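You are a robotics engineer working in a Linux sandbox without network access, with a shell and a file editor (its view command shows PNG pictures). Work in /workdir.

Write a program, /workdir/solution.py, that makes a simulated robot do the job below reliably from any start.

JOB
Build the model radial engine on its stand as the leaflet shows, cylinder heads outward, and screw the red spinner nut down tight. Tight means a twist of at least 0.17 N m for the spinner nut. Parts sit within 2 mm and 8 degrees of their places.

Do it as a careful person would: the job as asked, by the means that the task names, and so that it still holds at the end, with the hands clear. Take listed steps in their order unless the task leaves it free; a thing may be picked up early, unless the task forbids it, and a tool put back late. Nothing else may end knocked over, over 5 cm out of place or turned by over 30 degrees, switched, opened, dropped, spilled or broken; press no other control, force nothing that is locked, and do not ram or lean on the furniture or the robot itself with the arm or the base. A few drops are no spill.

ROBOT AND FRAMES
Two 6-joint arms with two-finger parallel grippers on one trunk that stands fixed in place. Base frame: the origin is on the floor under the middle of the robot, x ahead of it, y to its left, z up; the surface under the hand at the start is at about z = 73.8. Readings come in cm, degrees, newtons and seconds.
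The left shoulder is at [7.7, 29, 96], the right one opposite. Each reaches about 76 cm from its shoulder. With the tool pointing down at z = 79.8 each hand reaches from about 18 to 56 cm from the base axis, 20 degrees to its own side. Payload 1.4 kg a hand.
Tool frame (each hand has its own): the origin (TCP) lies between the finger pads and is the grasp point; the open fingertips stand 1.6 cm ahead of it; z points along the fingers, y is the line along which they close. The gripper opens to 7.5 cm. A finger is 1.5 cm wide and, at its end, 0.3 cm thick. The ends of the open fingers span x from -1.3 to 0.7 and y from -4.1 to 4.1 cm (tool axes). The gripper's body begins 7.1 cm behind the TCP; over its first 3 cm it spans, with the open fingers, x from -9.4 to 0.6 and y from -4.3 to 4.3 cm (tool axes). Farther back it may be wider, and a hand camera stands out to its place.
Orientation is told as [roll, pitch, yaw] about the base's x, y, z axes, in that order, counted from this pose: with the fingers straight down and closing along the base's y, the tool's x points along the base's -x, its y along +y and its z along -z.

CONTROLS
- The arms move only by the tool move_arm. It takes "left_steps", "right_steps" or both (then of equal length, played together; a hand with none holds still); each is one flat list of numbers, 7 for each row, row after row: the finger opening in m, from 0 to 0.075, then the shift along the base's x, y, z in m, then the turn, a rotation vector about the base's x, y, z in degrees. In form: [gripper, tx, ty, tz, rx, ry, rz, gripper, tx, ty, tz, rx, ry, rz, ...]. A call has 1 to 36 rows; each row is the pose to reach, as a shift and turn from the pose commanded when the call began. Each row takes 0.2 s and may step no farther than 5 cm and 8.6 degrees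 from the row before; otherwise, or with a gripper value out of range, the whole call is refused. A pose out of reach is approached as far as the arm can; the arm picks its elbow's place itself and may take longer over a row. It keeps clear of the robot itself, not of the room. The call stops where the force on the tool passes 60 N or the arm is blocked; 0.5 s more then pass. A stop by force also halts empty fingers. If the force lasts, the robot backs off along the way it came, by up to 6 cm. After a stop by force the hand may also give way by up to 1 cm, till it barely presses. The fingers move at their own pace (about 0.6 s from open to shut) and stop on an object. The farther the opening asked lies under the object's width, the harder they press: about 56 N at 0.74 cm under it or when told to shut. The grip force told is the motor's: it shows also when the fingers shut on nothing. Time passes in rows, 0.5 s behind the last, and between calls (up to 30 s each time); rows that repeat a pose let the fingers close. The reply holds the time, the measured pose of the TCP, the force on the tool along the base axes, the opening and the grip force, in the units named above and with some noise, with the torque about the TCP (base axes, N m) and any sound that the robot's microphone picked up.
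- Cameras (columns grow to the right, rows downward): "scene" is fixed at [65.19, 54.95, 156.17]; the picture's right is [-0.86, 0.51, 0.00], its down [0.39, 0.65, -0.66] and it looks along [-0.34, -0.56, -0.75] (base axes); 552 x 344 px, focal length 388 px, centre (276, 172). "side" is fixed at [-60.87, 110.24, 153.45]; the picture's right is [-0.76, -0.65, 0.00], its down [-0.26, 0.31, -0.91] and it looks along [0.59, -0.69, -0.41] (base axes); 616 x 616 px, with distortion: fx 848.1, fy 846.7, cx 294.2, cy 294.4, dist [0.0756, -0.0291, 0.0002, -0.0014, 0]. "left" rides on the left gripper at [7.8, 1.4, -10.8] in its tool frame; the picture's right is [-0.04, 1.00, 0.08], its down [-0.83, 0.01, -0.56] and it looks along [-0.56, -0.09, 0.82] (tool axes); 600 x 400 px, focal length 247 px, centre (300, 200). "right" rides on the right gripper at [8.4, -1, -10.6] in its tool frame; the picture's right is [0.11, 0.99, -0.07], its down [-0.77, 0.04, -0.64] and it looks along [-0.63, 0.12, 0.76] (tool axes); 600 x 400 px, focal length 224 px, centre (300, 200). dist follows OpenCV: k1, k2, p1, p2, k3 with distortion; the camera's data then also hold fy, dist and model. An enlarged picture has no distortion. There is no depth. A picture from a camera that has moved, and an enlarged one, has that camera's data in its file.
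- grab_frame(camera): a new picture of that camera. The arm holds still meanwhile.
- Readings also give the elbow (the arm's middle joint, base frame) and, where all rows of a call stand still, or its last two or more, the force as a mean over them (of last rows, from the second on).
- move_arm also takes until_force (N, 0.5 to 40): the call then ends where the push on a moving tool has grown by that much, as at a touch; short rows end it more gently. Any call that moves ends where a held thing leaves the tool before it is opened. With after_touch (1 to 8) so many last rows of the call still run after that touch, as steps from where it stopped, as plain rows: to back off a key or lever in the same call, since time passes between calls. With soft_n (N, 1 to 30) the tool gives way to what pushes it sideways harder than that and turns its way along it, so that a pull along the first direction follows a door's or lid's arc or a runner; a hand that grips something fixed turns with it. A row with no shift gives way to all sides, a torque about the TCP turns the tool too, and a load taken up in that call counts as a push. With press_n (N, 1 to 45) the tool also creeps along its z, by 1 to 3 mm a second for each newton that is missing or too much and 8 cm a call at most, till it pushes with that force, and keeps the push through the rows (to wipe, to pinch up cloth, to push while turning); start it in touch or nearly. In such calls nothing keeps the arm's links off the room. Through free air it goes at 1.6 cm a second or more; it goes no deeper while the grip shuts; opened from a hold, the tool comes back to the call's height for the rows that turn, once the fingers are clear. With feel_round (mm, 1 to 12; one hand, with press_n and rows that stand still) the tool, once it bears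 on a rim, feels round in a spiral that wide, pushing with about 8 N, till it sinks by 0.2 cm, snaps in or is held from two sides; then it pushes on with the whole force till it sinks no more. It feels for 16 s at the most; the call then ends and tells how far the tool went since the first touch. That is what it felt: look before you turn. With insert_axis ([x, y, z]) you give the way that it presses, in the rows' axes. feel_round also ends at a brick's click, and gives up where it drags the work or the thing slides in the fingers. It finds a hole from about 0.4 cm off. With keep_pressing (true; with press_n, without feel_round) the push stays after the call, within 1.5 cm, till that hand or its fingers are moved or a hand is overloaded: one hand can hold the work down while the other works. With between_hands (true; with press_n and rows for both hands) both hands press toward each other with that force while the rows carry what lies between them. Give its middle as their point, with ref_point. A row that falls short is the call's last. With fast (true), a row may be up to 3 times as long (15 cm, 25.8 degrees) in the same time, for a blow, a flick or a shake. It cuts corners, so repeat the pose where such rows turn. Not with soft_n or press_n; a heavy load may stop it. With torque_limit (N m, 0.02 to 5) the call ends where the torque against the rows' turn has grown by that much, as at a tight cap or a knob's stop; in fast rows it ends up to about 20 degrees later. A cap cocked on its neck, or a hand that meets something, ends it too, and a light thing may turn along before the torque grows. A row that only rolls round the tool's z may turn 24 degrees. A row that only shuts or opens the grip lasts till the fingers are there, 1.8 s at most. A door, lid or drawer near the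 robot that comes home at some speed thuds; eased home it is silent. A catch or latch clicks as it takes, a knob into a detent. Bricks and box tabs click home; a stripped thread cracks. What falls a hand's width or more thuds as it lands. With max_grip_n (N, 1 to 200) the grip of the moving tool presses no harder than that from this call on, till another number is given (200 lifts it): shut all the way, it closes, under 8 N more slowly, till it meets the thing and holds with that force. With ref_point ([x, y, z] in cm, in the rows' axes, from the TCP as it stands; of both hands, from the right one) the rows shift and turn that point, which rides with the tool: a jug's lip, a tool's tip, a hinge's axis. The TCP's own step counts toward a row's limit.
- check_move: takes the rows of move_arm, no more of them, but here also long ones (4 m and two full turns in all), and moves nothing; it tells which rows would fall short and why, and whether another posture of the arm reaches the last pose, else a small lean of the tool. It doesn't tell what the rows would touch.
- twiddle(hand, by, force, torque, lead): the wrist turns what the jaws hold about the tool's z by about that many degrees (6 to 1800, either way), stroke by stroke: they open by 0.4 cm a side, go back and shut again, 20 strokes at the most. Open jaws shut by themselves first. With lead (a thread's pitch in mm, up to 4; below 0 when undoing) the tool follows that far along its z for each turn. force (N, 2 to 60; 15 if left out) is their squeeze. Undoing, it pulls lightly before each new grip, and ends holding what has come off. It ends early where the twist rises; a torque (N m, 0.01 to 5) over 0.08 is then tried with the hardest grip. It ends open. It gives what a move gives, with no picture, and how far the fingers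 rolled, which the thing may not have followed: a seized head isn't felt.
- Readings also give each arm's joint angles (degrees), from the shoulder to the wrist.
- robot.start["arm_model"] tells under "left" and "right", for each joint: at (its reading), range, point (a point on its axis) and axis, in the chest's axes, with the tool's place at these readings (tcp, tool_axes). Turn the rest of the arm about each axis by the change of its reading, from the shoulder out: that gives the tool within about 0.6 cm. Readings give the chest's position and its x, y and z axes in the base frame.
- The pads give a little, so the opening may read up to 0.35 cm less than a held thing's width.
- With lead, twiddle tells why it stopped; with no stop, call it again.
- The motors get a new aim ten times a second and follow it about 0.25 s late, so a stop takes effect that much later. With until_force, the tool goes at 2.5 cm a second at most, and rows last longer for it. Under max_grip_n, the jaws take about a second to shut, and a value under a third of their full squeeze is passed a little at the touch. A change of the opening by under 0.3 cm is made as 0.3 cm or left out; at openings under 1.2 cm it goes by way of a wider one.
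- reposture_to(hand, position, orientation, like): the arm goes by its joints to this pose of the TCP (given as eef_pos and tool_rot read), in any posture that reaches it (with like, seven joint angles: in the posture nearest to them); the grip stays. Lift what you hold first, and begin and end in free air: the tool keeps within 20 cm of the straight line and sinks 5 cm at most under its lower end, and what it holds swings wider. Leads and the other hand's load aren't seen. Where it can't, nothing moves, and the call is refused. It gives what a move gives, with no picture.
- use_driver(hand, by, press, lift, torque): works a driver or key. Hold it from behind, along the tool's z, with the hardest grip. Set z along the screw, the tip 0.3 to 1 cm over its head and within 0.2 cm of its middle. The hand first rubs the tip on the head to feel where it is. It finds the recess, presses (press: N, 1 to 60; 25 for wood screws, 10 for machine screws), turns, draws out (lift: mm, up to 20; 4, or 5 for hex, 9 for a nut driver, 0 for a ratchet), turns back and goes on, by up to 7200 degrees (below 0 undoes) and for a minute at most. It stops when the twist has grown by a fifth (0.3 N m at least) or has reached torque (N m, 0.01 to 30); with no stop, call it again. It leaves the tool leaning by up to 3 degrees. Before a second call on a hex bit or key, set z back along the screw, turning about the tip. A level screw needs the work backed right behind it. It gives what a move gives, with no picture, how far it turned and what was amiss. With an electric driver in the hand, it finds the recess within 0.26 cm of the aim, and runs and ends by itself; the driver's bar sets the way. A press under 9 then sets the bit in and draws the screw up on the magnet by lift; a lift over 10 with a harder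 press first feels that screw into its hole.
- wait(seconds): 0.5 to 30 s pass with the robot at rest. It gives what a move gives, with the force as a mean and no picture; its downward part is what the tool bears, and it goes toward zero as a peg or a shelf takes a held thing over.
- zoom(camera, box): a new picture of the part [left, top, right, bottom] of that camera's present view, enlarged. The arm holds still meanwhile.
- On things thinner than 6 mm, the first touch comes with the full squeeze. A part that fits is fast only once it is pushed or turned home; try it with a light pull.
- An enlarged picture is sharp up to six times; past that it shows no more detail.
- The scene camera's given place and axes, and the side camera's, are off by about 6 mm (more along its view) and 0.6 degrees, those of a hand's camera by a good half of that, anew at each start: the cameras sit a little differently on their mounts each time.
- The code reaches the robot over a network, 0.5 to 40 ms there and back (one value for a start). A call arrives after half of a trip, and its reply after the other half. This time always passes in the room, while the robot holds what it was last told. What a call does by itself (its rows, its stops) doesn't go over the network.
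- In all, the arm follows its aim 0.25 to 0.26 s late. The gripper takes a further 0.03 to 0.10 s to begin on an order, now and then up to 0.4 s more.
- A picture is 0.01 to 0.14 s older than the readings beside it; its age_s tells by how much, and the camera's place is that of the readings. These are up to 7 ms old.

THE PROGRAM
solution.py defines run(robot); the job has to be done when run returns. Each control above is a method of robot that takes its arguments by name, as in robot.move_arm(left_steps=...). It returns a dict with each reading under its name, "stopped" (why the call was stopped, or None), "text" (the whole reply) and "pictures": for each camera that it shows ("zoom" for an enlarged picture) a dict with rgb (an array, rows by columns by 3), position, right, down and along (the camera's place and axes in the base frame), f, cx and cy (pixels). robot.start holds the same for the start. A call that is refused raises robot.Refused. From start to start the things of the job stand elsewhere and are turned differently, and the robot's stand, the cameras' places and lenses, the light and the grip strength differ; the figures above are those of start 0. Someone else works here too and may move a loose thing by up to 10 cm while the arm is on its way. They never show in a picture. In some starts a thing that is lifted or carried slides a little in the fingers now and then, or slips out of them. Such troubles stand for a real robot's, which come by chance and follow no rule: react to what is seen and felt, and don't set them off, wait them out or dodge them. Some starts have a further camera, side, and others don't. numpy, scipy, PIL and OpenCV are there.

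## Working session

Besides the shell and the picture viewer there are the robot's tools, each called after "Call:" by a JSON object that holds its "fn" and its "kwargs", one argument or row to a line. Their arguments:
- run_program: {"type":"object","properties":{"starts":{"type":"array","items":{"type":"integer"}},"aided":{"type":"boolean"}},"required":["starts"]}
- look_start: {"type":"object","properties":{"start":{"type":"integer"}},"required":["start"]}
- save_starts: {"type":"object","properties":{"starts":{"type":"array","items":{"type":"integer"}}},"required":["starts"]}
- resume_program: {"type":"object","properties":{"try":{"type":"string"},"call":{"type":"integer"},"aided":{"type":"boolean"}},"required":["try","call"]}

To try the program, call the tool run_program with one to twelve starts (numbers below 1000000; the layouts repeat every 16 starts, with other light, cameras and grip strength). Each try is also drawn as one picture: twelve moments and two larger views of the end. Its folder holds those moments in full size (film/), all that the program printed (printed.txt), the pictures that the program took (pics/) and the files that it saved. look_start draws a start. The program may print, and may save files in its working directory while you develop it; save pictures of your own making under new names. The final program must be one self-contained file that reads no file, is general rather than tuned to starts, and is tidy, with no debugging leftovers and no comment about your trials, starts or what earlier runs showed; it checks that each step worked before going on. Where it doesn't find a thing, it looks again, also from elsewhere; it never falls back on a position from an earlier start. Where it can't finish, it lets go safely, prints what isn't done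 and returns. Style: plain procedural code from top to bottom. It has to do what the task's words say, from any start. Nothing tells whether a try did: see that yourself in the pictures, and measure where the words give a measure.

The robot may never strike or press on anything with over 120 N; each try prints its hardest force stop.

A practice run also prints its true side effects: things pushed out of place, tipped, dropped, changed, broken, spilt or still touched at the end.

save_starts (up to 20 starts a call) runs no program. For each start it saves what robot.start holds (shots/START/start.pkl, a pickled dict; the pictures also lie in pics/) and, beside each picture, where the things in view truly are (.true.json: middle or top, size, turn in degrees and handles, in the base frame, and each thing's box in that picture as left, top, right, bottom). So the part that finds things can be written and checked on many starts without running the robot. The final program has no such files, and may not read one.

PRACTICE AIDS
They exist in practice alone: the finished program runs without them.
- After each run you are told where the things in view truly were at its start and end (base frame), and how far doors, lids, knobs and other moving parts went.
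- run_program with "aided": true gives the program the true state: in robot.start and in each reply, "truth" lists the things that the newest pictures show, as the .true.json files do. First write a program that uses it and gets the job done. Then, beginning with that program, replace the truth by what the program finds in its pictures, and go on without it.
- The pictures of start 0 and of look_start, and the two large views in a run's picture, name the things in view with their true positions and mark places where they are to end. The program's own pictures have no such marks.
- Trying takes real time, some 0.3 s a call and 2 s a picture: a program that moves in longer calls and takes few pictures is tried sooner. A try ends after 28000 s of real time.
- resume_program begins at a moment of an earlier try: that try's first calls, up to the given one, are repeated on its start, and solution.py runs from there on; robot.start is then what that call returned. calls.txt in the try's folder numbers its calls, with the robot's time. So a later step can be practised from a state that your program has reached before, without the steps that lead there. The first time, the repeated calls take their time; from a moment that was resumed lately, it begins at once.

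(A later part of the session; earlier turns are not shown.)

```bash
cd /workdir && cat src/g_looking.py src/h_finding.py src/i_survey.py
```

```text
# ---------------------------------------------------------------- taking pictures, and measuring the robot by the stand

def zoomed(w, arm, left, top, width):
    height = width * arm.lens.rgb.shape[0] / arm.lens.rgb.shape[1]
    part = [float(edge) for edge in (left, top, left + width, top + height)]
    view = as_view(w.robot.zoom(camera=arm.hand, box=part)["pictures"]["zoom"])
    view.pose, view.hand, view.readings = arm.tool @ arm.mount, arm.hand, arm.readings
    view.own, view.wide = gripper_bodies(arm.tool, arm.gap), False
    remember(view, arm)  #dev
    return view


def close_up(w, arm, point, radius):
    """A picture by the hand's camera of what lies within a radius of a point."""
    arm.lens.pose = arm.tool @ arm.mount
    full = np.array(arm.lens.rgb.shape[1::-1])
    depth = max(1, carry(inverse(arm.lens.pose), point)[2])
    size = full * np.clip(2 * radius * arm.lens.f / depth / full[1], 1 / 6, 1)
    left, top = np.clip(project(arm.lens, np.asarray(point)) - size / 2, 0, full - size)
    return zoomed(w, arm, left, top, size[0])


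def stitched(images):
    """Images joined from top to bottom, with their exposures levelled at the seams."""
    gains = np.cumprod([1] + [(one[-2:].mean() + 1) / (two[:2].mean() + 1) for one, two in zip(images, images[1:])])
    return np.vstack([cv2.convertScaleAbs(image, alpha=gain / gains.max()) for image, gain in zip(images, gains)])


def panorama(w, arm):
    """The two thirds of the camera's view that the gripper leaves mostly free, at three times the detail."""
    height, width = np.divide(arm.lens.rgb.shape[:2], 3)
    tiles = [[zoomed(w, arm, column * width, row * height, width) for column in range(3)] for row in range(2)]
    columns = [stitched([tile.rgb for tile in column]).swapaxes(0, 1) for column in zip(*tiles)]
    tiles[0][0].rgb, tiles[0][0].wide = np.ascontiguousarray(stitched(columns).swapaxes(0, 1)), True
    return tiles[0][0]


def aim_camera(w, arm, point, distance, bearing, tilt):
    """Brings the hand's camera to see a point from about that distance and bearing, with the tool tilted so."""
    line = arm.mount[:3, :3] @ unit((0, -0.3, 1))
    changes = product((0, -5, 5, -10, 10, 20), range(-60, 61, 15), range(-16, 41, 8))
    for farther, turn, more in sorted(changes, key=lambda change: length(np.divide(change, (6, 20, 10)))):
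        pose = spin(2, bearing + turn) @ spin(1, -tilt - more) @ POINT_DOWN
        pose[:3, 3] = point - pose[:3, :3] @ (arm.mount[:3, 3] + (distance + farther) * line)
        q, room = joints_for(arm.hand, pose)
        if room > 4 and clearance(arm, q, arm.gap, obstacles(w))[0] > 1.8:
            return travel(w, arm, pose)
    return False


def spot_stand(w, views):
    """The stand's rough place, from the view that shows it best."""
    found = []
    for view, x, y in product(views, (32, 46, 60), range(-35, 36, 14)):
        if in_frame(view, project(view, np.array([x, y, 78]))):
            back = (view.pose[:3, 3] - (x, y, 75)) * 0.04
            found.append(search(view, w.stand_shape, [shift((x, y, 75) + k * back) for k in range(-2, 3)], 9,
                                cell=0.35)[0])
    score, pose = max(found, key=lambda one: one[0])
    note("stand spotted", score, pose[:3, 3])  #dev
    return pose if score > 0.2 else None


def measure_stand(w, view, turned=True):
    """Fits the stand in a view whose own pose is only roughly known; its turn is searched for where it's unknown."""
    back = (view.pose[:3, 3] - w.stand[:3, 3]) * 0.03
    poses = [shift(k * back) @ w.stand for k in range(-4, 5)]
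    result = fit([view], w.stand_shape, search(view, w.stand_shape, poses, 9, cell=0.25)[0][1], stiffness(3, 4),
                 slack=0.4)
    if not turned:
        turns = search(view, w.stand_shape, result.pose @ spin(2, np.arange(0, 40, 1.5)), 0.1, cell=0.1)
        result = max([fit([view], w.stand_shape, pose, stiffness(3, 4), slack=0.1) for _, pose in turns[:4]],
                     key=lambda one: one.support)
    return result


def measure_mount(arm, views):
    """Corrects the camera's place on the gripper by where it sees the fingers."""
    views = [Record(**{**vars(view), "pose": arm.mount, "own": []}) for view in views]
    pair = [FINGER.edges * np.r_[np.tile((1, side, 1), 4), 1] + np.eye(13)[1] * side * arm.gap / 2 for side in (1, -1)]
    shape = joined(*[Record(edges=edges, solids=[solid(edges[abs(edges[:, 2] - z) < half, :3])
                                                 for z, half in ((-2.9, 1.85), (0.3, 1.35))]) for edges in pair])
    depths = [shift(unit(arm.mount[:3, 3]) * k) for k in np.arange(-1.2, 1.3, 0.2)]
    starts = [pose for view in views[:2] for _, pose in search(view, shape, depths, 1.0)[:2]]
    result = max([fit(views, shape, pose, stiffness(0.3, 0.35), slack=0.12, expected=np.eye(4)) for pose in starts],
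                 key=lambda one: one.support)
    note("mount", arm.hand, offset(np.eye(4), result.pose), result.support)  #dev
    arm.mount = inverse(result.pose) @ arm.mount


def calibrate(w, views):
    """Finds the joints' errors, the stand's pose and the kit's size that explain all sightings of the stand."""
    sightings = []
    for view in views:
        result = measure_stand(w, view)
        note("sighting", view.hand, result.support, result.seen, offset(w.stand, result.pose))  #dev
        if result.support > 0.6 and result.seen > 200:
            seen = inverse(view.pose) @ result.pose
            from_tool = w.arms[view.hand].mount @ seen
            rates = np.array([offset(*tool_at(view.hand, [view.readings, view.readings + play_]) @ from_tool)
                              for play_ in 0.12 * np.eye(6)])
            doubt = rates.T @ rates + 4 * inverse(result.weights) + np.diag([0.04] * 3 + [0.1] * 3) ** 2
            sightings.append((view, seen, inverse(np.linalg.cholesky(doubt))))
    if min(sum(view.hand == hand for view, _, _ in sightings) for hand in SIDE) < 3:
        return False
    spreads = np.r_[5, 5, 2, 0.01, 0.01, 10, 0.06, np.tile([1, 1, 1, 2, 2, 2] + [0.5] * 6 + [0.2] * 3, 2)]
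    values = least_squares(calibration_misses, 0 * spreads, loss="soft_l1", max_nfev=12, args=(w, sightings, spreads))
    note("calibration", values.x * spreads, "rms", np.sqrt(np.mean(values.fun ** 2)))  #dev
    values = values.x * spreads
    w.stand = nudged(w.stand, values[:6])
    resize_kit(w, w.scale * (1 + values[6]))
    for arm, own in zip(w.arms.values(), values[7:].reshape(2, -1)):
        arm.errors, arm.mount = own[:12], nudged(np.eye(4), np.r_[0, 0, 0, own[12:]]) @ arm.mount
    take_in(w, w.reply)
    for view in views:
        tool = tool_at(view.hand, view.readings + misreading(w.arms[view.hand].errors, view.readings))
        view.pose, view.own = tool @ w.arms[view.hand].mount, gripper_bodies(tool, OPEN)
    return True


def calibration_misses(unknowns, w, sightings, spreads):
    values = unknowns * spreads
    stand, misses = nudged(w.stand, values[:6]), [unknowns]
    for hand, own in zip(w.arms, values[7:].reshape(2, -1)):
        readings, seen, weights = map(np.array, zip(*[(view.readings, *rest) for view, *rest in sightings
                                                      if view.hand == hand]))
        seen[:, :3, 3] *= 1 + values[6]
        mount = nudged(np.eye(4), np.r_[0, 0, 0, own[12:]]) @ w.arms[hand].mount
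        steps = offset(stand, tool_at(hand, readings + misreading(own, readings)) @ mount @ seen)
        misses.append((weights @ steps[:, :, None]).ravel())
    return np.concatenate(misses)


# ---------------------------------------------------------------- finding the board, the leaflet and the parts

BOARD_THICKNESS, PLAN_CELL = 0.85, 0.25
SURE, LIKELY = 0.72, 0.55


def plan_view(w, views, height, bodies):
    """The table seen from above, as the views agree on it, with the board's colour made (100, 100, 100)."""
    x, y = np.mgrid[-34:34:PLAN_CELL, -58:58:PLAN_CELL]
    points = carry(w.board, np.dstack([x, y, np.full(x.shape, height)]))
    coarse, layers = points[1::4, 1::4], []
    for view in views:
        pixels = project(view, points)
        covered = hidden(coarse.reshape(-1, 3), view.pose[:3, 3], view.own + bodies).reshape(coarse.shape[:2])
        shown = in_frame(view, pixels) & ~np.kron(ndimage.binary_dilation(covered), np.ones((4, 4), bool))
        layer = sample(cv2.blur(view.rgb, (3, 3)), pixels).astype(np.float32)
        board = shown & (np.hypot((x + 3) / 12, y / 32) < 1)
        if board.sum() > 500:
            layers.append(np.where(shown[..., None], layer * 100 / (np.median(layer[board], 0) + 1), np.inf))
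    layers = np.sort(layers, 0)
    count = np.isfinite(layers).sum(0)
    image = np.take_along_axis(layers, np.array([(count - 1) // 2, count // 2]), 0).mean(0)
    return Record(x=x, y=y, points=points, shown=count[..., 0] > 0, image=np.where(count > 0, image, 100))


def find_board(w, views):
    """The board's pose and edges: the rectangle round the stand along which the brightness drops most."""
    w.board = shift(w.stand[:3, 3])
    plan = plan_view(w, views, 0, [(w.stand_shape, w.stand)])
    light = np.where(plan.shown, np.minimum(plan.image.mean(2), 100), np.nan).astype(np.float32)
    x, y = np.arange(-26, 22, 0.2), np.arange(-50, 50, 0.2)
    grid, found = np.dstack([*np.meshgrid(x, y, indexing="ij"), np.zeros((len(x), len(y)))]), []
    for turn in np.arange(-35, 35, 0.4):
        pose = shift(w.stand[:3, 3]) @ spin(2, turn)
        image = sample(light, (carry(pose, grid) - plan.points[0, 0])[..., 1::-1] / PLAN_CELL)
        total, edges = 0, []
        for places, strip in ((x, image[:, abs(y) < 35]), (y, image[abs(x + 3) < 13].T)):
            rise = np.nan_to_num(np.clip(strip[2:] - strip[:-2], -30, 30)).mean(1)
            for side in (-1, 1):
                drop = -side * rise * (side * places[1:-1] > 0.4 * places.max())
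                total, edges = total + drop.max() * strip.shape[1], edges + [places[1 + drop.argmax()]]
        found.append((total, pose, edges))
    _, w.board, w.edges = max(found, key=lambda one: one[0])


def levelled(view, shape, pose, height):
    """The pose slid along the line of sight to a given height."""
    line = carry(pose, shape.hull.middle) - view.pose[:3, 3]
    return shift(line * (height - pose[2, 3]) / line[2]) @ pose


def find_leaflet(w, views):
    """The leaflet, which leans back behind the board, as a body."""
    views = [Record(rgb=cv2.resize(view.rgb, None, fx=0.25, fy=0.25, interpolation=cv2.INTER_AREA), pose=view.pose,
                    f=view.f / 4, centre=(view.centre + 0.5) / 4 - 0.5, own=view.own) for view in views]
    shapes = [scaled(joined(box(0, 0.2, -21.3, 21.3, 0.4, 30.7, spin(1, 30))), size) for size in np.arange(0.94, 1.07, 0.02)]
    poses = [w.board @ shift(back, 0, -BOARD_THICKNESS) @ spin(2, turn)
             for back, turn in product((13, 18, 23), range(-15, 16, 5))]
    found, belief = [], stiffness((3, 3, 0.3), (0.5, 0.5, 5))
    for shape, view in product(shapes[1::2], views):
        score, pose = search(view, shape, poses, 14, cell=0.5)[0]
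        found.append((score, shape, levelled(view, shape, pose, poses[0][2, 3])))
    first = max([fit(views, shape, pose, belief, slack=1.0) for _, shape, pose in sorted(found, key=lambda one: -one[0])[:4]],
                key=lambda one: one.support)
    start = shift(*first.pose[:2, 3], poses[0][2, 3]) @ spin(2, heading(first.pose))
    result, shape = max([(fit(views, shape, start, belief, slack=1.0), shape) for shape in shapes],
                        key=lambda one: one[0].support)
    note("leaflet", first.support, result.support, carry(inverse(w.board), result.pose[:3, 3]))  #dev
    return (shape, result.pose) if result.support > 0.4 else None


def floor_at(w, point):
    x, y, _ = carry(inverse(w.board), point)
    return w.stand[2, 3] - BOARD_THICKNESS * (not (w.edges[0] < x < w.edges[1] and w.edges[2] < y < w.edges[3]))


def settled(w, view, shape, pose):
    """A pose slid along the line of sight until the shape lies on the board or, beside or over its edge, the table."""
    if lean(pose) < 7:
        pose = shift(pose[:3, 3]) @ spin(2, heading(pose))
    pose = levelled(view, shape, pose, resting(shape, pose, w.stand[2, 3])[2, 3])
    corners = carry(pose, shape.hull.corners)
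    support = corners[corners[:, 2].argmin()] if 1 < lean(pose) < 30 else carry(pose, shape.hull.middle)
    return levelled(view, shape, pose, resting(shape, pose, floor_at(w, support))[2, 3])


def standing_out(w, plan):
    """How much each place in a plan view differs from the bare board or table."""
    tones = np.ma.masked_where(np.dstack([~plan.shown] * 3), np.sqrt(plan.image + 4))
    within = (plan.y[0] > w.edges[2]) & (plan.y[0] < w.edges[3])
    tones[:, within] -= np.ma.median(tones[:, within], 1, keepdims=True)
    tones[:, ~within] -= np.ma.median(tones[plan.x[:, 0] > w.edges[0]][:, ~within], 0)
    tones = tones.filled(0)
    tones -= (cv2.medianBlur(np.clip(tones * 20 + 128, 0, 255).astype(np.uint8), 61) - 128.0) / 20
    near = (plan.x > w.edges[0] - 6) & (plan.x < w.edges[1] + 14) & (abs(plan.y) < np.abs(w.edges).max() + 14)
    return np.minimum(length(tones - 0.5 * tones.mean(2, keepdims=True)), 1.5) * plan.shown * near


def likely_places(plan, contrast, kind):
    """Where the plan view stands out in about the colour of a kind of part, the likeliest place first."""
    tint = np.log((plan.image + 8) / (kind.colour + 8)) @ np.array([[1, -1, 0], [0, -1, 1], [0, 0.4, 0]]).T
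    blobs = ndimage.grey_opening(contrast / (1 + (length(tint) / 0.25) ** 2), 2)
    blobs = ndimage.gaussian_filter(blobs, 0.7 / PLAN_CELL)
    peaks = (blobs == ndimage.maximum_filter(blobs, int(2.5 / PLAN_CELL))) & (blobs > 0.08)
    return plan.points[peaks][np.argsort(-blobs[peaks])]


def best_views(views, point, bodies, count):
    """The views that show the surroundings of a point largest and least hidden."""
    around = point + np.array(list(product((-2.5, 0, 2.5), (-2.5, 0, 2.5), (0.5,))))
    rated = []
    for view in views:
        line = view.pose[:3, 3] - point
        shown = np.mean(in_frame(view, project(view, around)) & ~hidden(around, view.pose[:3, 3], view.own + bodies))
        if shown > 0.5:
            rated.append((shown ** 3 * line[2] / length(line) ** 2, view))
    return [view for _, view in sorted(rated, key=lambda one: -one[0])[:count]]


def measure(view, kind, pose, belief, others, slack):
    """Fits a part in a view: first its rough shape, then its fine one."""
    result = fit([view], kind.shape, pose, belief, others, slack)
    if kind.fine is kind.shape or not result.seen:
        return result
    turns = spin(2, np.arange(0, 1, 0.25) * kind.tooth) if kind.tooth else [np.eye(4)]
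    return max([fit([view], kind.fine, result.pose @ turn, belief, others, 0.03, pose @ turn) for turn in turns],
               key=lambda one: one.support)


def fused(kind, results):
    """The pose that several fits agree on."""
    weights = [inverse(inverse(result.weights) + np.diag([0.15] * 3 + [1.5] * 3) ** 2) * result.support ** 6
               for result in results]
    pull = sum(weight @ offset(results[0].pose, alike(kind, result.pose, results[0].pose))
               for weight, result in zip(weights, results))
    return nudged(results[0].pose, np.linalg.solve(sum(weights) + 1e-9 * np.eye(6), pull))


def alike(kind, pose, other):
    """Of the poses in which a part looks the same as in this one, the nearest to the other."""
    relative = inverse(pose) @ other
    turn = np.degrees(np.arctan2(relative[1, 0] - relative[0, 1], relative[0, 0] + relative[1, 1]))
    return pose @ spin(2, np.round(turn / kind.period) * kind.period if kind.period else turn)


def slopes_at(w, point, reach):
    """How a part may slope near a point: not at all, or down over an edge of the board."""
    x, y, _ = carry(inverse(w.board), point)
    turn = spin(2, heading(w.board))
    tips = zip(np.subtract(w.edges, (x, x, y, y)), (spin(1, -14), spin(1, 14), spin(0, 14), spin(0, -14)))
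    return [np.eye(4)] + [turn @ tip @ turn.T for apart, tip in tips if abs(apart) < reach]


def match(w, views, kind, rests, point, bodies):
    """How well a kind of part, lying in one of the given ways, explains what the views show near a point."""
    shape, poses = kind.shape, []
    size = np.ptp(carry(rests[0], shape.hull.corners)[:, :2], axis=0).max() / 2
    for rest, slope in product(rests, slopes_at(w, point, min(size + 1, 5))):
        period = 360 if abs(rest[2, 2]) < 0.99 else max(kind.period, 1)
        for turn in slope @ spin(2, np.arange(0, period, 6)) @ rest:
            poses.append(shift(*(point - carry(turn, shape.hull.middle))[:2], floor_at(w, point)) @ turn)
    found = [(score, pose, view) for view in views[:2]
             for score, pose in search(view, shape, poses, size + 0.5, bodies, max(0.07, size / 30))]
    best, tried, belief = Record(kind=kind, pose=None, score=0.0), [], stiffness((1, 1, 0.5), 8)
    for score, pose, view in sorted(found, key=lambda one: -one[0])[:30]:
        pose = settled(w, view, shape, pose)
        if score > 0.1 and len(tried) < 3 and all(length(offset(pose, old) / np.repeat((0.8, 13), 3)) > 1
                                                  for old in tried):
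            tried.append(pose)
            pose = fit([view], shape, pose, belief, bodies, 0.12 + size / 30).pose
            results = [fit([one], shape, search(one, shape, [pose], 0.9, bodies)[0][1], belief, bodies, 0.1)
                       for one in views]
            whole = sum(outline(Record(**{**vars(one), "own": []}), shape, pose)[3].sum() for one in views)
            seen = [result.seen for result in results]
            support = np.dot(seen, [result.support for result in results]) / max(sum(seen), 0.7 * whole, 70)
            if support > best.score:
                best = Record(kind=kind, pose=settled(w, views[0], shape, fused(kind, results)), score=support)
    return best


def as_bodies(parts):
    return [(part.kind.shape, part.pose) for part in parts]


def stands_free(part, bodies):
    return distances(carry(part.pose, part.kind.skin), bodies, 1).min() > -0.4


def find_parts(w, views):
    """Finds the parts that aren't built in yet: the clear matches first, then the best of the doubtful ones."""
    fixed = [(w.stand_shape, w.stand), w.leaflet] + as_bodies(w.built)
    plan = plan_view(w, views, 0.6, fixed)
    contrast, found, doubtful = standing_out(w, plan), [], []
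    for kind in sorted(w.kinds.values(), key=lambda kind: -kind.count * kind.shape.hull.radius):
        for point in likely_places(plan, contrast, kind):
            if not lacking(kind, w.built + found) or sum(part.kind is kind for part in doubtful) > 12:
                break
            near, bodies = best_views(views, point, fixed, 3), fixed + as_bodies(found)
            if near and distances(point + [(0, 0, 0), (0, 0, 2.3)], bodies, 1).min() > 0.6:
                part = match(w, near, kind, kind.rests[:1], point, bodies)
                if 0.3 < part.score < SURE + 0.04 and kind.rests[1:]:
                    fallen = match(w, near, kind, kind.rests[1:], point, bodies)
                    part = fallen if fallen.score > part.score + 0.02 else part
                (found if part.score > SURE and stands_free(part, bodies) else doubtful).append(part)
    note("  doubtful", [(g.kind.name, round(float(g.score), 2)) for g in doubtful if g.score > 0.5])  #dev
    for part in sorted(doubtful, key=lambda one: -one.score):
        if part.score > LIKELY and lacking(part.kind, w.built + found) and stands_free(part, fixed + as_bodies(found)):
            found.append(part)
    return found


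def lacking(kind, parts):
    return kind.count - sum(part.kind is kind for part in parts)


# ---------------------------------------------------------------- looking round

# Viewpoints: the point looked at (ahead of the stand and toward the arm's side), distance, bearing and tilt.
STAND_VIEWS = [(0, 0, 32, -80, 20), (0, 0, 30, -25, 25), (0, 0, 34, 25, 25)]
BOARD_VIEWS = [(-3, 22, 48, 0, 0), (-3, 8, 48, -55, 10), (-3, -8, 46, 15, 5)]
FURTHER_VIEWS = [(-14, 32, 36, 0, -5), (4, 36, 38, 10, 15), (6, 14, 34, -35, 15), (-15, 6, 34, -50, -5)]


def take_views(w, viewpoints):
    """Pictures by both hands: close ones of the stand, wide ones of anything else."""
    views = []
    for arm in w.arms.values():
        side = SIDE[arm.hand]
        park(w, w.arms[OTHER[arm.hand]])
        arm.opening = OPEN
        for ahead, aside, distance, bearing, tilt in viewpoints:
            point = w.stand[:3, 3] + (ahead, side * aside, 0 if aside else 3)
            if aim_camera(w, arm, point, distance, side * bearing, tilt):
                views.append(panorama(w, arm) if aside else close_up(w, arm, point, 14))
    return views


def find_stand(w):
    """Looks over the table from on high until the stand shows, and returns the pictures."""
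    views = []
    for bearing in (20, 45, -5):
        for arm in w.arms.values():
            side = SIDE[arm.hand]
            travel(w, arm, shift(32, 24 * side, 110) @ spin(2, -bearing * side) @ spin(1, -20) @ POINT_DOWN)
            views.append(panorama(w, arm))
        w.stand = spot_stand(w, views[-2:])
        if w.stand is not None:
            result = max([measure_stand(w, view, turned=False) for view in views[-2:]], key=lambda one: one.support)
            if result.support > 0.6:
                w.stand = shift(result.pose[:3, 3]) @ spin(2, heading(result.pose))
                return views
    return None


def find_socket(w, views):
    """The pins repeat every 40 degrees; the square socket tells which way the stand is turned."""
    poses = [measure_stand(w, view).pose for view in views]
    supports = [sum(fit([view], w.stand_shape, pose @ turn, stiffness(0.02, 0.1), slack=0.02).support
                    for view, pose in zip(views, poses)) for turn in spin(2, 40 * np.arange(9))]
    note("socket", np.array(supports))  #dev
    w.stand = w.stand @ spin(2, 40 * np.argmax(supports))


def survey(w):
    """Measures robot, stand, board and leaflet, and finds the parts. Until then, all near the table counts as solid."""
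    w.furniture = [(joined(box(20, 90, -80, 80, 60, 87)), np.eye(4)), (TRUNK, np.eye(4))]
    views = find_stand(w)
    if views is None:
        return False
    w.furniture.append((joined(box(0, 30, -40, 40, 0, 38)), shift(w.stand[:3, 3] + (9, 0, 0)) @ spin(1, 20)))
    for viewpoints in (BOARD_VIEWS[:2] + STAND_VIEWS + BOARD_VIEWS[2:], STAND_VIEWS + FURTHER_VIEWS):
        views += take_views(w, viewpoints)
        for arm in w.arms.values():
            measure_mount(arm, [arm.lens] + [view for view in views if view.hand == arm.hand][:3])
        if calibrate(w, views):
            wide = [view for view in views if view.wide]
            find_socket(w, [view for view in views if not view.wide] or wide)
            find_board(w, wide)
            w.leaflet = find_leaflet(w, wide)
            if w.leaflet:
                table = joined(box(*w.edges, -2, 0), box(w.edges[0] - 6, 60, -90, 90, -12, -BOARD_THICKNESS))
                w.furniture = [(table, w.board), (TRUNK, np.eye(4)), (w.stand_shape, w.stand), w.leaflet]
                w.engine, w.loose = w.stand_shape, find_parts(w, wide)
                if any(lacking(kind, w.loose) for kind in w.kinds.values()):
                    w.loose = find_parts(w, wide + take_views(w, FURTHER_VIEWS))
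                return True
    return False


def look_again(w):
    """Finds all loose parts anew, from further places where some are missing."""
    views = []
    note("LOOK AGAIN")  #dev
    for viewpoints in (BOARD_VIEWS, FURTHER_VIEWS):
        views += take_views(w, viewpoints)
        found = find_parts(w, views)
        if not any(lacking(kind, w.built + found) for kind in w.kinds.values()):
            break
    w.loose = found
```

```bash
cd /workdir && cat src/j_planning.py src/k_handling.py
```

```text
# ---------------------------------------------------------------- planning how to take a part and where to put it

PLAY, HOVER = 1.1, 5.0
ABOVE_CASE = {"crankshaft": -SOCKET_DEPTH, "brass gear": 0, "ignition ring": 0, "gear cover": 1.3, "steel gear": 2.7,
              "nose case": 3.8, "spacer": 5.2, "propeller": 6.3, "spinner nut": 7.7}
ANY_PITCH, STEEP = np.arange(-180, 180, 7.5), np.arange(-45, 61, 7.5)
# Each hold: the point between the pads, how far the tips reach past it, the width, yaws, rolls, pitches, and a cost.
HOLDS = {
    "crankshaft": [((0, 0, 4.0), 0.9, 0.99, range(0, 90, 15), [0], ANY_PITCH, 0),
                   ((0, 0, 6.0), 0.9, 0.99, range(0, 90, 15), [0], ANY_PITCH, 1.5)],
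    "cylinder": [((1.2, 0, BARREL_HEIGHT), 0.9, 2.78, (0, 180), (-8, 0, 8), STEEP, 0),
                 ((1.2, 0, BARREL_HEIGHT), 0.5, 2.78, (0, 180), (-27, -21, -15, 15, 21, 27), STEEP, 0.5),
                 ((0, 0, 1.7), 0.7, 5.4, (90, 270), [0], ANY_PITCH, 2)],
    "brass gear": [((0, 0, 0.85), 0.55, 5.82, [0], [0], STEEP, 0)],
    "ignition ring": [((0, side * 3.5, 1.05), 0.55, 0.99, [0], [0], STEEP, 0) for side in (1, -1)],
    "gear cover": [((0, 0, 0.7), 0.45, 5.4, [0], [0], ANY_PITCH, 0)],
    "steel gear": [((0, 0, 0.8), 0.55, 3.4, [0], [0], ANY_PITCH, 0)],
    "nose case": [((0, 0, 0.7), 0.45, 4.0, [0], [0], ANY_PITCH, 0)],
    "spacer": [((0, 0, 0.8), 0.55, 2.2, [0], [0], ANY_PITCH, 0)],
    "propeller": [((0, 0, 0.85), 0.55, 2.8, (0, 180), [0], STEEP, 0),
                  ((0, 0, 0.85), 0.55, 2.8, (-20, 20, 160, 200), [0], STEEP, 0.5)],
    "spinner nut": [((0, 0, 0.75), 0.5, 2.61, [0], [0], ANY_PITCH, 0)]}


def grasps_for(w, kind):
    """The ways to hold a part, each with the tool's pose in the part's frame."""
    grasps = []
    for point, past, width, yaws, rolls, pitches, cost in HOLDS[kind.name]:
        for yaw, roll, pitch in product(yaws, rolls, pitches):
            tool = spin(1, -pitch) @ POINT_DOWN @ shift(0, 0, past - 1.6)
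            excess = max(0, -carry(tool, FINGER.solids[1].corners)[:, 2].min() - past) * (abs(pitch) < 61)
            tool = shift(np.multiply(point, w.scale)) @ spin(0, roll) @ spin(2, yaw) @ shift(0, 0, excess) @ tool
            grasps.append(Record(tool=tool, width=width * w.scale, opening=min(OPEN, width * w.scale + PLAY), cost=cost))
    return grasps


def obstacles(w, without=None):
    return w.furniture + as_bodies(part for part in w.built + w.loose if part is not without)


def seats_for(w, kind):
    """Where a part is to end, and the heights above that at which it comes in, meets its guide and is let go."""
    if kind.name == "cylinder":
        poses = w.stand @ spin(2, PIN_ANGLES) @ shift(CYLINDER_OUT * w.scale, 0, PLATE_TOP * w.scale)
        free = [pose for pose in poses if all(length(pose[:3, 3] - part.pose[:3, 3]) > 2 for part in w.built)]
        poses = [max(free, key=lambda pose: min(length(pose[:3, 3] - shoulder) for shoulder in SHOULDER.values()))]
        rim, above = PIN_HEIGHT, 2.1
    else:
        turns = np.arange(0, 180 if kind.name == "propeller" else 1, 20)
        poses = w.stand @ spin(2, turns) @ shift(0, 0, (CASE_TOP + ABOVE_CASE[kind.name]) * w.scale)
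        rim = above = SOCKET_DEPTH if kind.name == "crankshaft" else SHAFT_LENGTH - SOCKET_DEPTH - ABOVE_CASE[kind.name]
    short = {"ignition ring": 0.95, "spinner nut": 0.72}.get(kind.name, 0)
    return [Record(pose=pose, above=above * w.scale, rim=rim * w.scale, short=short * w.scale, cost=0.3 * (k > 0),
                   part=None, seat=True) for k, pose in enumerate(poses)]


def lying_place(part):
    return Record(pose=part.pose, above=HOVER - 1.5, short=0.0, cost=0.0, part=part, seat=False)


def spare_places(w, parts):
    """Free places on the board where a part can be put down and taken anew."""
    kind = parts[0].kind
    grid = np.array(list(product(np.arange(w.edges[0] + 4, w.edges[1] - 4), np.arange(w.edges[2] + 4, w.edges[3] - 4))))
    points = carry(w.board, np.c_[grid, np.zeros(len(grid))])
    bodies = [(w.stand_shape, w.stand @ shift(0, 0, -2))] + as_bodies(part for part in w.loose if [id(part)] != [*map(id, parts)])
    free = distances(points + (0, 0, 0.8), bodies, 7)
    spots = {np.argmin(length(points[:, :2] - wish) - 5 * free) for wish in product((30, 40), range(-30, 31, 15))}
    fallen = max(lean(part.pose) for part in parts) > 30
    rests = kind.rests + [resting(kind.shape, spin(0, angle)) for angle in (-14, 14)] if fallen else kind.rests[:1]
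    return [Record(pose=shift(points[k]) @ spin(2, turn) @ rest, above=HOVER - 1.5, short=0.0, part=None, seat=False,
                   cost=0.4 * (7 - free[k]) + 2 * (lean(rest) > 1))
            for k, rest in product(spots, rests)
            for turn in range(0, 360 if lean(rest) > 1 else max(1, kind.period), 30)]


def way_out(tool):
    """The direction nearest to straight up in which open fingers slide off a part."""
    return unit((0, 0, 1) - tool[..., :3, 1] * tool[..., 2:3, 1])


def raised(tool, step):
    out = tool.copy()
    out[..., :3, 3] += step
    return out


def reach_cost(w, hand, tools, place, least=2.5):
    """Prefers postures away from the joints' limits, a tool that points down, and poses that haven't failed before."""
    stops = [tools, raised(tools, (0, 0, place.above + 1.5)), raised(tools, HOVER * way_out(tools))]
    room = joints_for(hand, np.array(stops))[1].min(0)
    slant = 180 - lean(tools)
    cost = np.where((room > least) & (slant < 95), 40 / np.maximum(room, 1) ** 1.5 + (slant / 35) ** 2, np.inf)
    for failed in w.arms[hand].failed:
        cost += 4 * np.exp(-(((tools - failed) / (0.6, 0.6, 0.6, 3)) ** 2).sum((-1, -2)))
    return cost


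def crowding_cost(w, arm, kind, grasp, tool, place, leeway=0.0):
    """Prefers grasps that leave room around the hand; infinite where hand or part would touch something."""
    tool = raised(tool, (0, 0, place.short))
    pose = tool @ inverse(grasp.tool)
    bodies = obstacles(w, place.part)
    stops = [raised(tool, height * way_out(tool)) for height in (0, 0.7, 2.5, HOVER, max(HOVER, place.above))]
    q = joints_for(arm.hand, np.array(stops))[0]
    free = clearance(arm, q, grasp.opening, bodies) + leeway
    if min(free.min(), clearance(arm, q[:3], grasp.opening, [(kind.shape, pose)]).min() + 2 * leeway) < 0:
        return np.inf
    least = free[1:].min()
    if not place.seat and place.part is None:
        least = min(least, distances(carry(pose, kind.skin), bodies[1:], 2).min() - 0.8)
    return 6 * max(0.0, 0.75 - least) if least >= 0 else np.inf


def cheapest_route(costs, places):
    """The legs (from, grasp, to) of the cheapest way to a seat, given the cost of each grasp at each place."""
    extra = np.array([place.cost for place in places])
    lying, seat = np.array([(place.part is not None, place.seat) for place in places]).T
    reached, steps, best, route = np.where(lying, extra, np.inf), [], np.inf, None
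    for _ in range(4):
        taking = reached[:, None] + costs
        putting = taking.min(0) + costs
        steps.append((taking.argmin(0), putting.argmin(1)))
        reached = np.where(lying, np.inf, putting.min(1) + extra + 3)
        end = np.where(seat, reached, np.inf).argmin()
        if seat[end] and reached[end] < best:
            best, route = reached[end], []
            for origins, grasps in steps[::-1]:
                route.insert(0, (origins[grasps[end]], grasps[end], end))
                end = route[0][0]
        reached[seat] = np.inf
    return route


def plan(w, parts):
    """The next leg on the best way to bring one of these like parts to its seat, directly or by way of the board."""
    kind = parts[0].kind
    places = [lying_place(part) for part in parts] + seats_for(w, kind) + spare_places(w, parts)
    grasps = grasps_for(w, kind)
    tools = spin(2, np.arange(0, 360, kind.period or 15))[:, None] @ np.array([grasp.tool for grasp in grasps])
    choices = list(product(w.arms.values(), grasps))
    costs = np.array([np.hstack([reach_cost(w, hand, place.pose @ tools, place) for hand in w.arms]) for place in places])
    costs += [grasp.cost for _, grasp in choices]
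    if kind.name == "spinner nut":
        costs[len(parts)] += 25 / np.maximum(np.isfinite(costs[len(parts)]).sum(0), 1)
    least, checked = costs.min(1), set()
    while route := cheapest_route(least, places):
        ends = [(place, costs[place, :, choice].argmin(), choice) for start, choice, end in route for place in (start, end)]
        if checked.issuperset(ends):
            (start, start_turn, choice), (end, end_turn, _) = ends[:2]
            arm, grasp = choices[choice]
            note("plan", kind.name, len(checked), [(choices[c][0].hand[0], round(float(costs[p, t, c]), 1), int(180 - lean(places[p].pose @ tools[t, c % len(grasps)]))) for p, t, c in ends])  #dev
            return Record(arm=arm, grasp=grasp, part=places[start].part, place=places[end],
                          take=places[start].pose @ tools[start_turn, choice % len(grasps)],
                          put=places[end].pose @ tools[end_turn, choice % len(grasps)])
        for place, turn, choice in sorted(set(ends) - checked):
            checked.add((place, turn, choice))
            arm, grasp = choices[choice]
            cost = crowding_cost(w, arm, kind, grasp, places[place].pose @ tools[turn, choice % len(grasps)], places[place])
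            costs[place, turn, choice] += cost
            least[place, choice] = costs[place, :, choice].min()
            if cost > 1:
                break
    return None


def replan(w, leg, seat_allowed):
    """Settles where the held part goes, now that it is known how it really sits in the fingers."""
    arm, kind = leg.arm, leg.part.kind
    leg.grasp.tool = inverse(leg.part.in_hand)
    turns = spin(2, np.arange(0, 360, kind.period or 7.5))
    for find_places in (lambda: [leg.place], lambda: seats_for(w, kind), lambda: spare_places(w, [leg.part])):
        options, best = [], np.inf
        for place in find_places():
            if seat_allowed or not place.seat:
                tools = place.pose @ turns @ leg.grasp.tool
                costs = reach_cost(w, arm.hand, tools, place, 0.8) + length(offset(leg.put, tools)[:, 3:]) / 30
                options += [(cost + place.cost, tool, place) for cost, tool in zip(costs, tools)]
        for cost, tool, place in sorted(options, key=lambda option: option[0])[:150]:
            if cost < best and (cost := cost + crowding_cost(w, arm, kind, leg.grasp, tool, place, 0.3)) < best:
                best, leg.put, leg.place = cost, tool, place
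        if best < np.inf:
            if kind.name == "spinner nut" and leg.place.seat:
                leg.put = [*stroke_for(w, arm, leg.place.pose, leg.grasp), leg.put][0]
            return True
    return False


# ---------------------------------------------------------------- close looks

def upright(pose):
    return shift(pose[:3, 3]) @ spin(2, heading(pose))


def look_at(w, arm, kind, pose, margin):
    return close_up(w, arm, carry(pose, kind.shape.hull.middle), kind.shape.hull.radius + margin)


def see_lying(w, arm, part):
    """Measures a loose part from where the hand is; tells whether it still lies there."""
    kind, others = part.kind, obstacles(w, part)[2:]
    view = look_at(w, arm, kind, part.pose, 1.5)
    rests = kind.rests if lean(part.pose) > 30 else kind.rests[:1]
    found = match(w, [view], kind, rests, carry(part.pose, kind.shape.hull.middle), others)
    starts = [levelled(view, kind.shape, search(view, kind.shape, [pose], 1.0, others)[0][1], pose[2, 3])
              for pose in (part.pose, found.pose) if pose is not None]
    result = max([measure(view, kind, pose, stiffness((1, 1, 0.2), 5), others, 0.1) for pose in starts],
                 key=lambda one: one.support)
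    note("lying", kind.name, found.score, result.support, offset(part.pose, alike(kind, result.pose, part.pose)), "lean", lean(result.pose), "z", result.pose[2, 3] - w.stand[2, 3])  #dev
    overlay(view, [(kind.fine, result.pose)], f"lying {result.support:.2f}", others)  #dev
    if result.support > LIKELY:
        part.pose = alike(kind, upright(result.pose) if lean(result.pose) < 5 else result.pose, part.pose)
    return result.support > LIKELY


def see_held(w, arm):
    """Measures how a part sits in the fingers, in which it may have slid or turned; returns the picture."""
    part, kind, others = arm.held, arm.held.kind, [(w.engine, w.stand)]
    pose = arm.tool @ part.in_hand
    view = look_at(w, arm, kind, pose, 1)
    belief = stiffness((0.3, 0.06, 0.3), (3, 6, 2), arm.tool)
    results = [measure(view, kind, pose, belief, others, 0.12)]
    if results[0].support < part.support - 0.05:
        turned = arm.tool @ spin(1, np.arange(-24, 25, 4)) @ part.in_hand
        for _, start in search(view, kind.shape, turned, 1.2, others)[:3]:
            results.append(measure(view, kind, start, belief, others, 0.1))
    result = max(results, key=lambda one: one.support)
    seen = inverse(arm.tool) @ alike(kind, result.pose, pose)
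    note("held", np.array([r.support for r in results]), int(result.seen), offset(part.in_hand, seen), "gap", arm.gap)  #dev
    overlay(view, [(kind.fine, result.pose)], f"held {result.support:.2f}", others)  #dev
    if result.support > 0.45:
        part.in_hand, part.support = seen, result.support
    return view


def see_seat(w, arm, view, seat, part_body):
    """Where a seat on the engine is, as seen from this posture of the arm."""
    views = [view, close_up(w, arm, carry(w.stand, (0, 0, CASE_TOP)), PLATE_RADIUS)]
    result = fit(views, w.engine, w.stand, stiffness(0.3, 0.5), [part_body], 0.25)
    note("engine", result.support, int(result.seen), offset(w.stand, result.pose))  #dev
    overlay(views[-1], [(w.engine, result.pose)], f"engine {result.support:.2f}", [part_body])  #dev
    return result.pose @ inverse(w.stand) @ seat


def sits(view, kind, pose, seat):
    """Whether a measured pose is that of the seat; along the line of sight the measure is less sure."""
    miss = offset(seat, alike(kind, pose, seat))
    line = unit(carry(pose, kind.shape.hull.middle) - view.pose[:3, 3])
    along = miss[:3] @ line
    note("sits?", kind.name, miss, "along", along, "across", length(miss[:3] - along * line), "dist", length(pose[:3, 3] - view.pose[:3, 3]))  #dev
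    return abs(along) < 0.45 and length(miss[:3] - along * line) < 0.2 and length(miss[3:]) < 6


# ---------------------------------------------------------------- taking parts up and putting them down

def still_holds(w, arm):
    if arm.held and arm.aim is None:
        set_fingers(w, arm, 0)
    if arm.held and arm.gap < 0.45 * arm.held.width:
        note("LOST", arm.held.kind.name, arm.tool[:3, 3])  #dev
        arm.held = None
    return arm.held is not None


def let_go(w, arm, opening, height=HOVER):
    set_fingers(w, arm, opening)
    arm.held = None
    slide(w, arm, raised(arm.tool, height * way_out(arm.tool)))


def forget(w, part):
    w.loose = [other for other in w.loose if other is not part]


def build_in(w, part, pose):
    part.pose = pose
    w.built.append(part)
    w.engine = joined(w.engine, moved(part.kind.shape, inverse(w.stand) @ pose))


def pick(w, leg):
    """Looks at the part from above, grips it and lifts it; tells whether it is in the hand."""
    arm, part, grasp = leg.arm, leg.part, leg.grasp
    park(w, w.arms[OTHER[arm.hand]])
    arm.opening = grasp.opening
    hold = inverse(part.pose) @ leg.take
    if not travel(w, arm, raised(leg.take, HOVER * way_out(leg.take))):
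        arm.failed.append(leg.take)
        return False
    if not see_lying(w, arm, part):
        forget(w, part)
        arm.failed.append(leg.take)
        return False
    tool, place = part.pose @ hold, lying_place(part)
    if (length(offset(leg.take, tool) / np.repeat((2, 20), 3)) > 1
            or reach_cost(w, arm.hand, tool, place, 0.8) + crowding_cost(w, arm, part.kind, grasp, tool, place, 0.3) == np.inf):
        note("REPLAN pick")  #dev
        return False
    leg.take = tool
    arrived = slide(w, arm, raised(tool, 2.5 * way_out(tool))) and slide(w, arm, tool)
    note("at", offset(tool, arm.tool))  #dev
    if arrived and length(offset(tool, arm.tool)[:3]) < 0.45:
        set_fingers(w, arm, 0)
    note("shut", arm.gap, grasp.width, offset(tool, arm.tool))  #dev
    if not -0.6 < arm.gap - grasp.width < 0.25:
        note("BAD GRIP")  #dev
        let_go(w, arm, grasp.opening)
        arm.failed.append(tool)
        return False
    forget(w, part)
    arm.held, part.width, part.support = part, grasp.width, 1.0
    part.in_hand = inverse(arm.tool) @ tool @ inverse(grasp.tool)
    part.in_hand[1, 3] = inverse(grasp.tool)[1, 3]
    slide(w, arm, raised(tool, (0, 0, place.above)))
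    if still_holds(w, arm):
        see_held(w, arm)
    return still_holds(w, arm)


def bring(w, leg, seat_allowed):
    """Carries the held part to just above where it goes."""
    arm, part = leg.arm, leg.part
    for _ in range(4):
        if not still_holds(w, arm) or not replan(w, leg, seat_allowed):
            return False
        if not travel(w, arm, raised(leg.put, (0, 0, leg.place.above + 1.2))):
            arm.failed.append(leg.put)
        elif still_holds(w, arm):
            leg.view = see_held(w, arm)
            if length(offset(inverse(leg.grasp.tool), part.in_hand) / np.repeat((0.35, 4), 3)) < 1:
                return True
    return False


def insert(w, leg):
    """Lines the held part up with its seat and lowers it; where it lands beside the seat, lifts it and tries anew."""
    arm, part, place, view = leg.arm, leg.part, leg.place, leg.view
    goal = leg.put @ inverse(leg.grasp.tool)
    aside, scatter = np.zeros(3), np.random.default_rng(0)
    seat = see_seat(w, arm, view, goal, (part.kind.shape, arm.tool @ part.in_hand))
    for attempt in range(12):
        tool = seat @ inverse(part.in_hand)
        start = max(place.rim + 0.6, arm.tool[2, 3] - tool[2, 3] - 0.4)
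        push(w, arm, [raised(tool, (0, 0, height)) for height in (start, place.rim + 0.45)], 0.8)
        if arm.aim is None:
            renew_aim(w, arm)
        if not still_holds(w, arm):
            return False
        seat = see_seat(w, arm, see_held(w, arm), goal, (part.kind.shape, arm.tool @ part.in_hand))
        note("rel", offset(seat, arm.tool @ part.in_hand))  #dev
        tool = shift(aside) @ seat @ inverse(part.in_hand)
        stages = np.unique(np.maximum(place.rim - np.array([1.7, 3.7, np.inf]), place.short - 0.35))[::-1]
        push(w, arm, [raised(tool, (0, 0, height)) for height in (place.rim + 0.3, stages[0])], 0.3)
        for reached, height in zip(stages, stages[1:]):
            if arm.tool[2, 3] - tool[2, 3] < reached + 1.1:
                push(w, arm, [raised(tool, (0, 0, height))], 0.8)
        note("down", attempt, offset(seat, arm.tool @ part.in_hand), w.reply[arm.hand + "_wrist_force"])  #dev
        if not still_holds(w, arm):
            return False
        view = see_held(w, arm)
        seat = see_seat(w, arm, view, goal, (part.kind.shape, arm.tool @ part.in_hand))
        miss = offset(seat, arm.tool @ part.in_hand)
        if sits(view, part.kind, arm.tool @ part.in_hand, seat @ shift(0, 0, np.clip(miss[2], 0, place.short))):
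            leg.seat = seat
            return True
        aside = np.clip(0.7 * aside - 0.4 * miss[:3] + scatter.normal(0, 0.015 * attempt, 3), -0.3, 0.3)
    slide(w, arm, raised(leg.put, (0, 0, place.above + 1.2)))
    return False


def put(w, leg):
    """Seats the held part, or sets it down on the board where that is the plan or the seat can't be had."""
    arm, part, kind = leg.arm, leg.part, leg.part.kind
    brought = bring(w, leg, True)
    if brought and leg.place.seat and not insert(w, leg):
        arm.failed.append(leg.put)
        brought = bring(w, leg, False)
    if not still_holds(w, arm):
        return False
    if not brought:
        note("PUT BACK")  #dev
        pose = resting(kind.shape, leg.take @ part.in_hand, floor_at(w, leg.take[:3, 3]))
        leg.put, leg.grasp.tool, leg.place = pose @ inverse(part.in_hand), inverse(part.in_hand), lying_place(part)
        travel(w, arm, raised(leg.put, (0, 0, leg.place.above)))
    part.pose = leg.put @ inverse(leg.grasp.tool)
    if not leg.place.seat:
        push(w, arm, [shift(0, 0, height) @ part.pose @ inverse(part.in_hand) for height in (1, -0.2)], 0.7)
        let_go(w, arm, leg.grasp.opening)
        w.loose.append(part)
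        return brought
    if kind.name == "spinner nut":
        return screw_down(w, leg)
    let_go(w, arm, leg.grasp.opening, max(HOVER, leg.place.above + 1))
    view = look_at(w, arm, kind, part.pose, 1.5)
    seat, others = see_seat(w, arm, view, part.pose, (kind.shape, part.pose)), [(w.engine, w.stand)]
    result = max([measure(view, kind, pose, stiffness(0.3, 4), others, 0.1)
                  for pose in (seat, search(view, kind.shape, [seat], 1.2, others)[0][1])], key=lambda one: one.support)
    overlay(view, [(kind.fine, result.pose)], f"released {result.support:.2f}", others)  #dev
    note("RELEASED", result.support)  #dev
    if result.support > LIKELY and sits(view, kind, result.pose, seat):
        build_in(w, part, part.pose)
        return True
    if result.support > LIKELY:
        part.pose = part.pose @ inverse(seat) @ result.pose
        w.loose.append(part)
    return False
```

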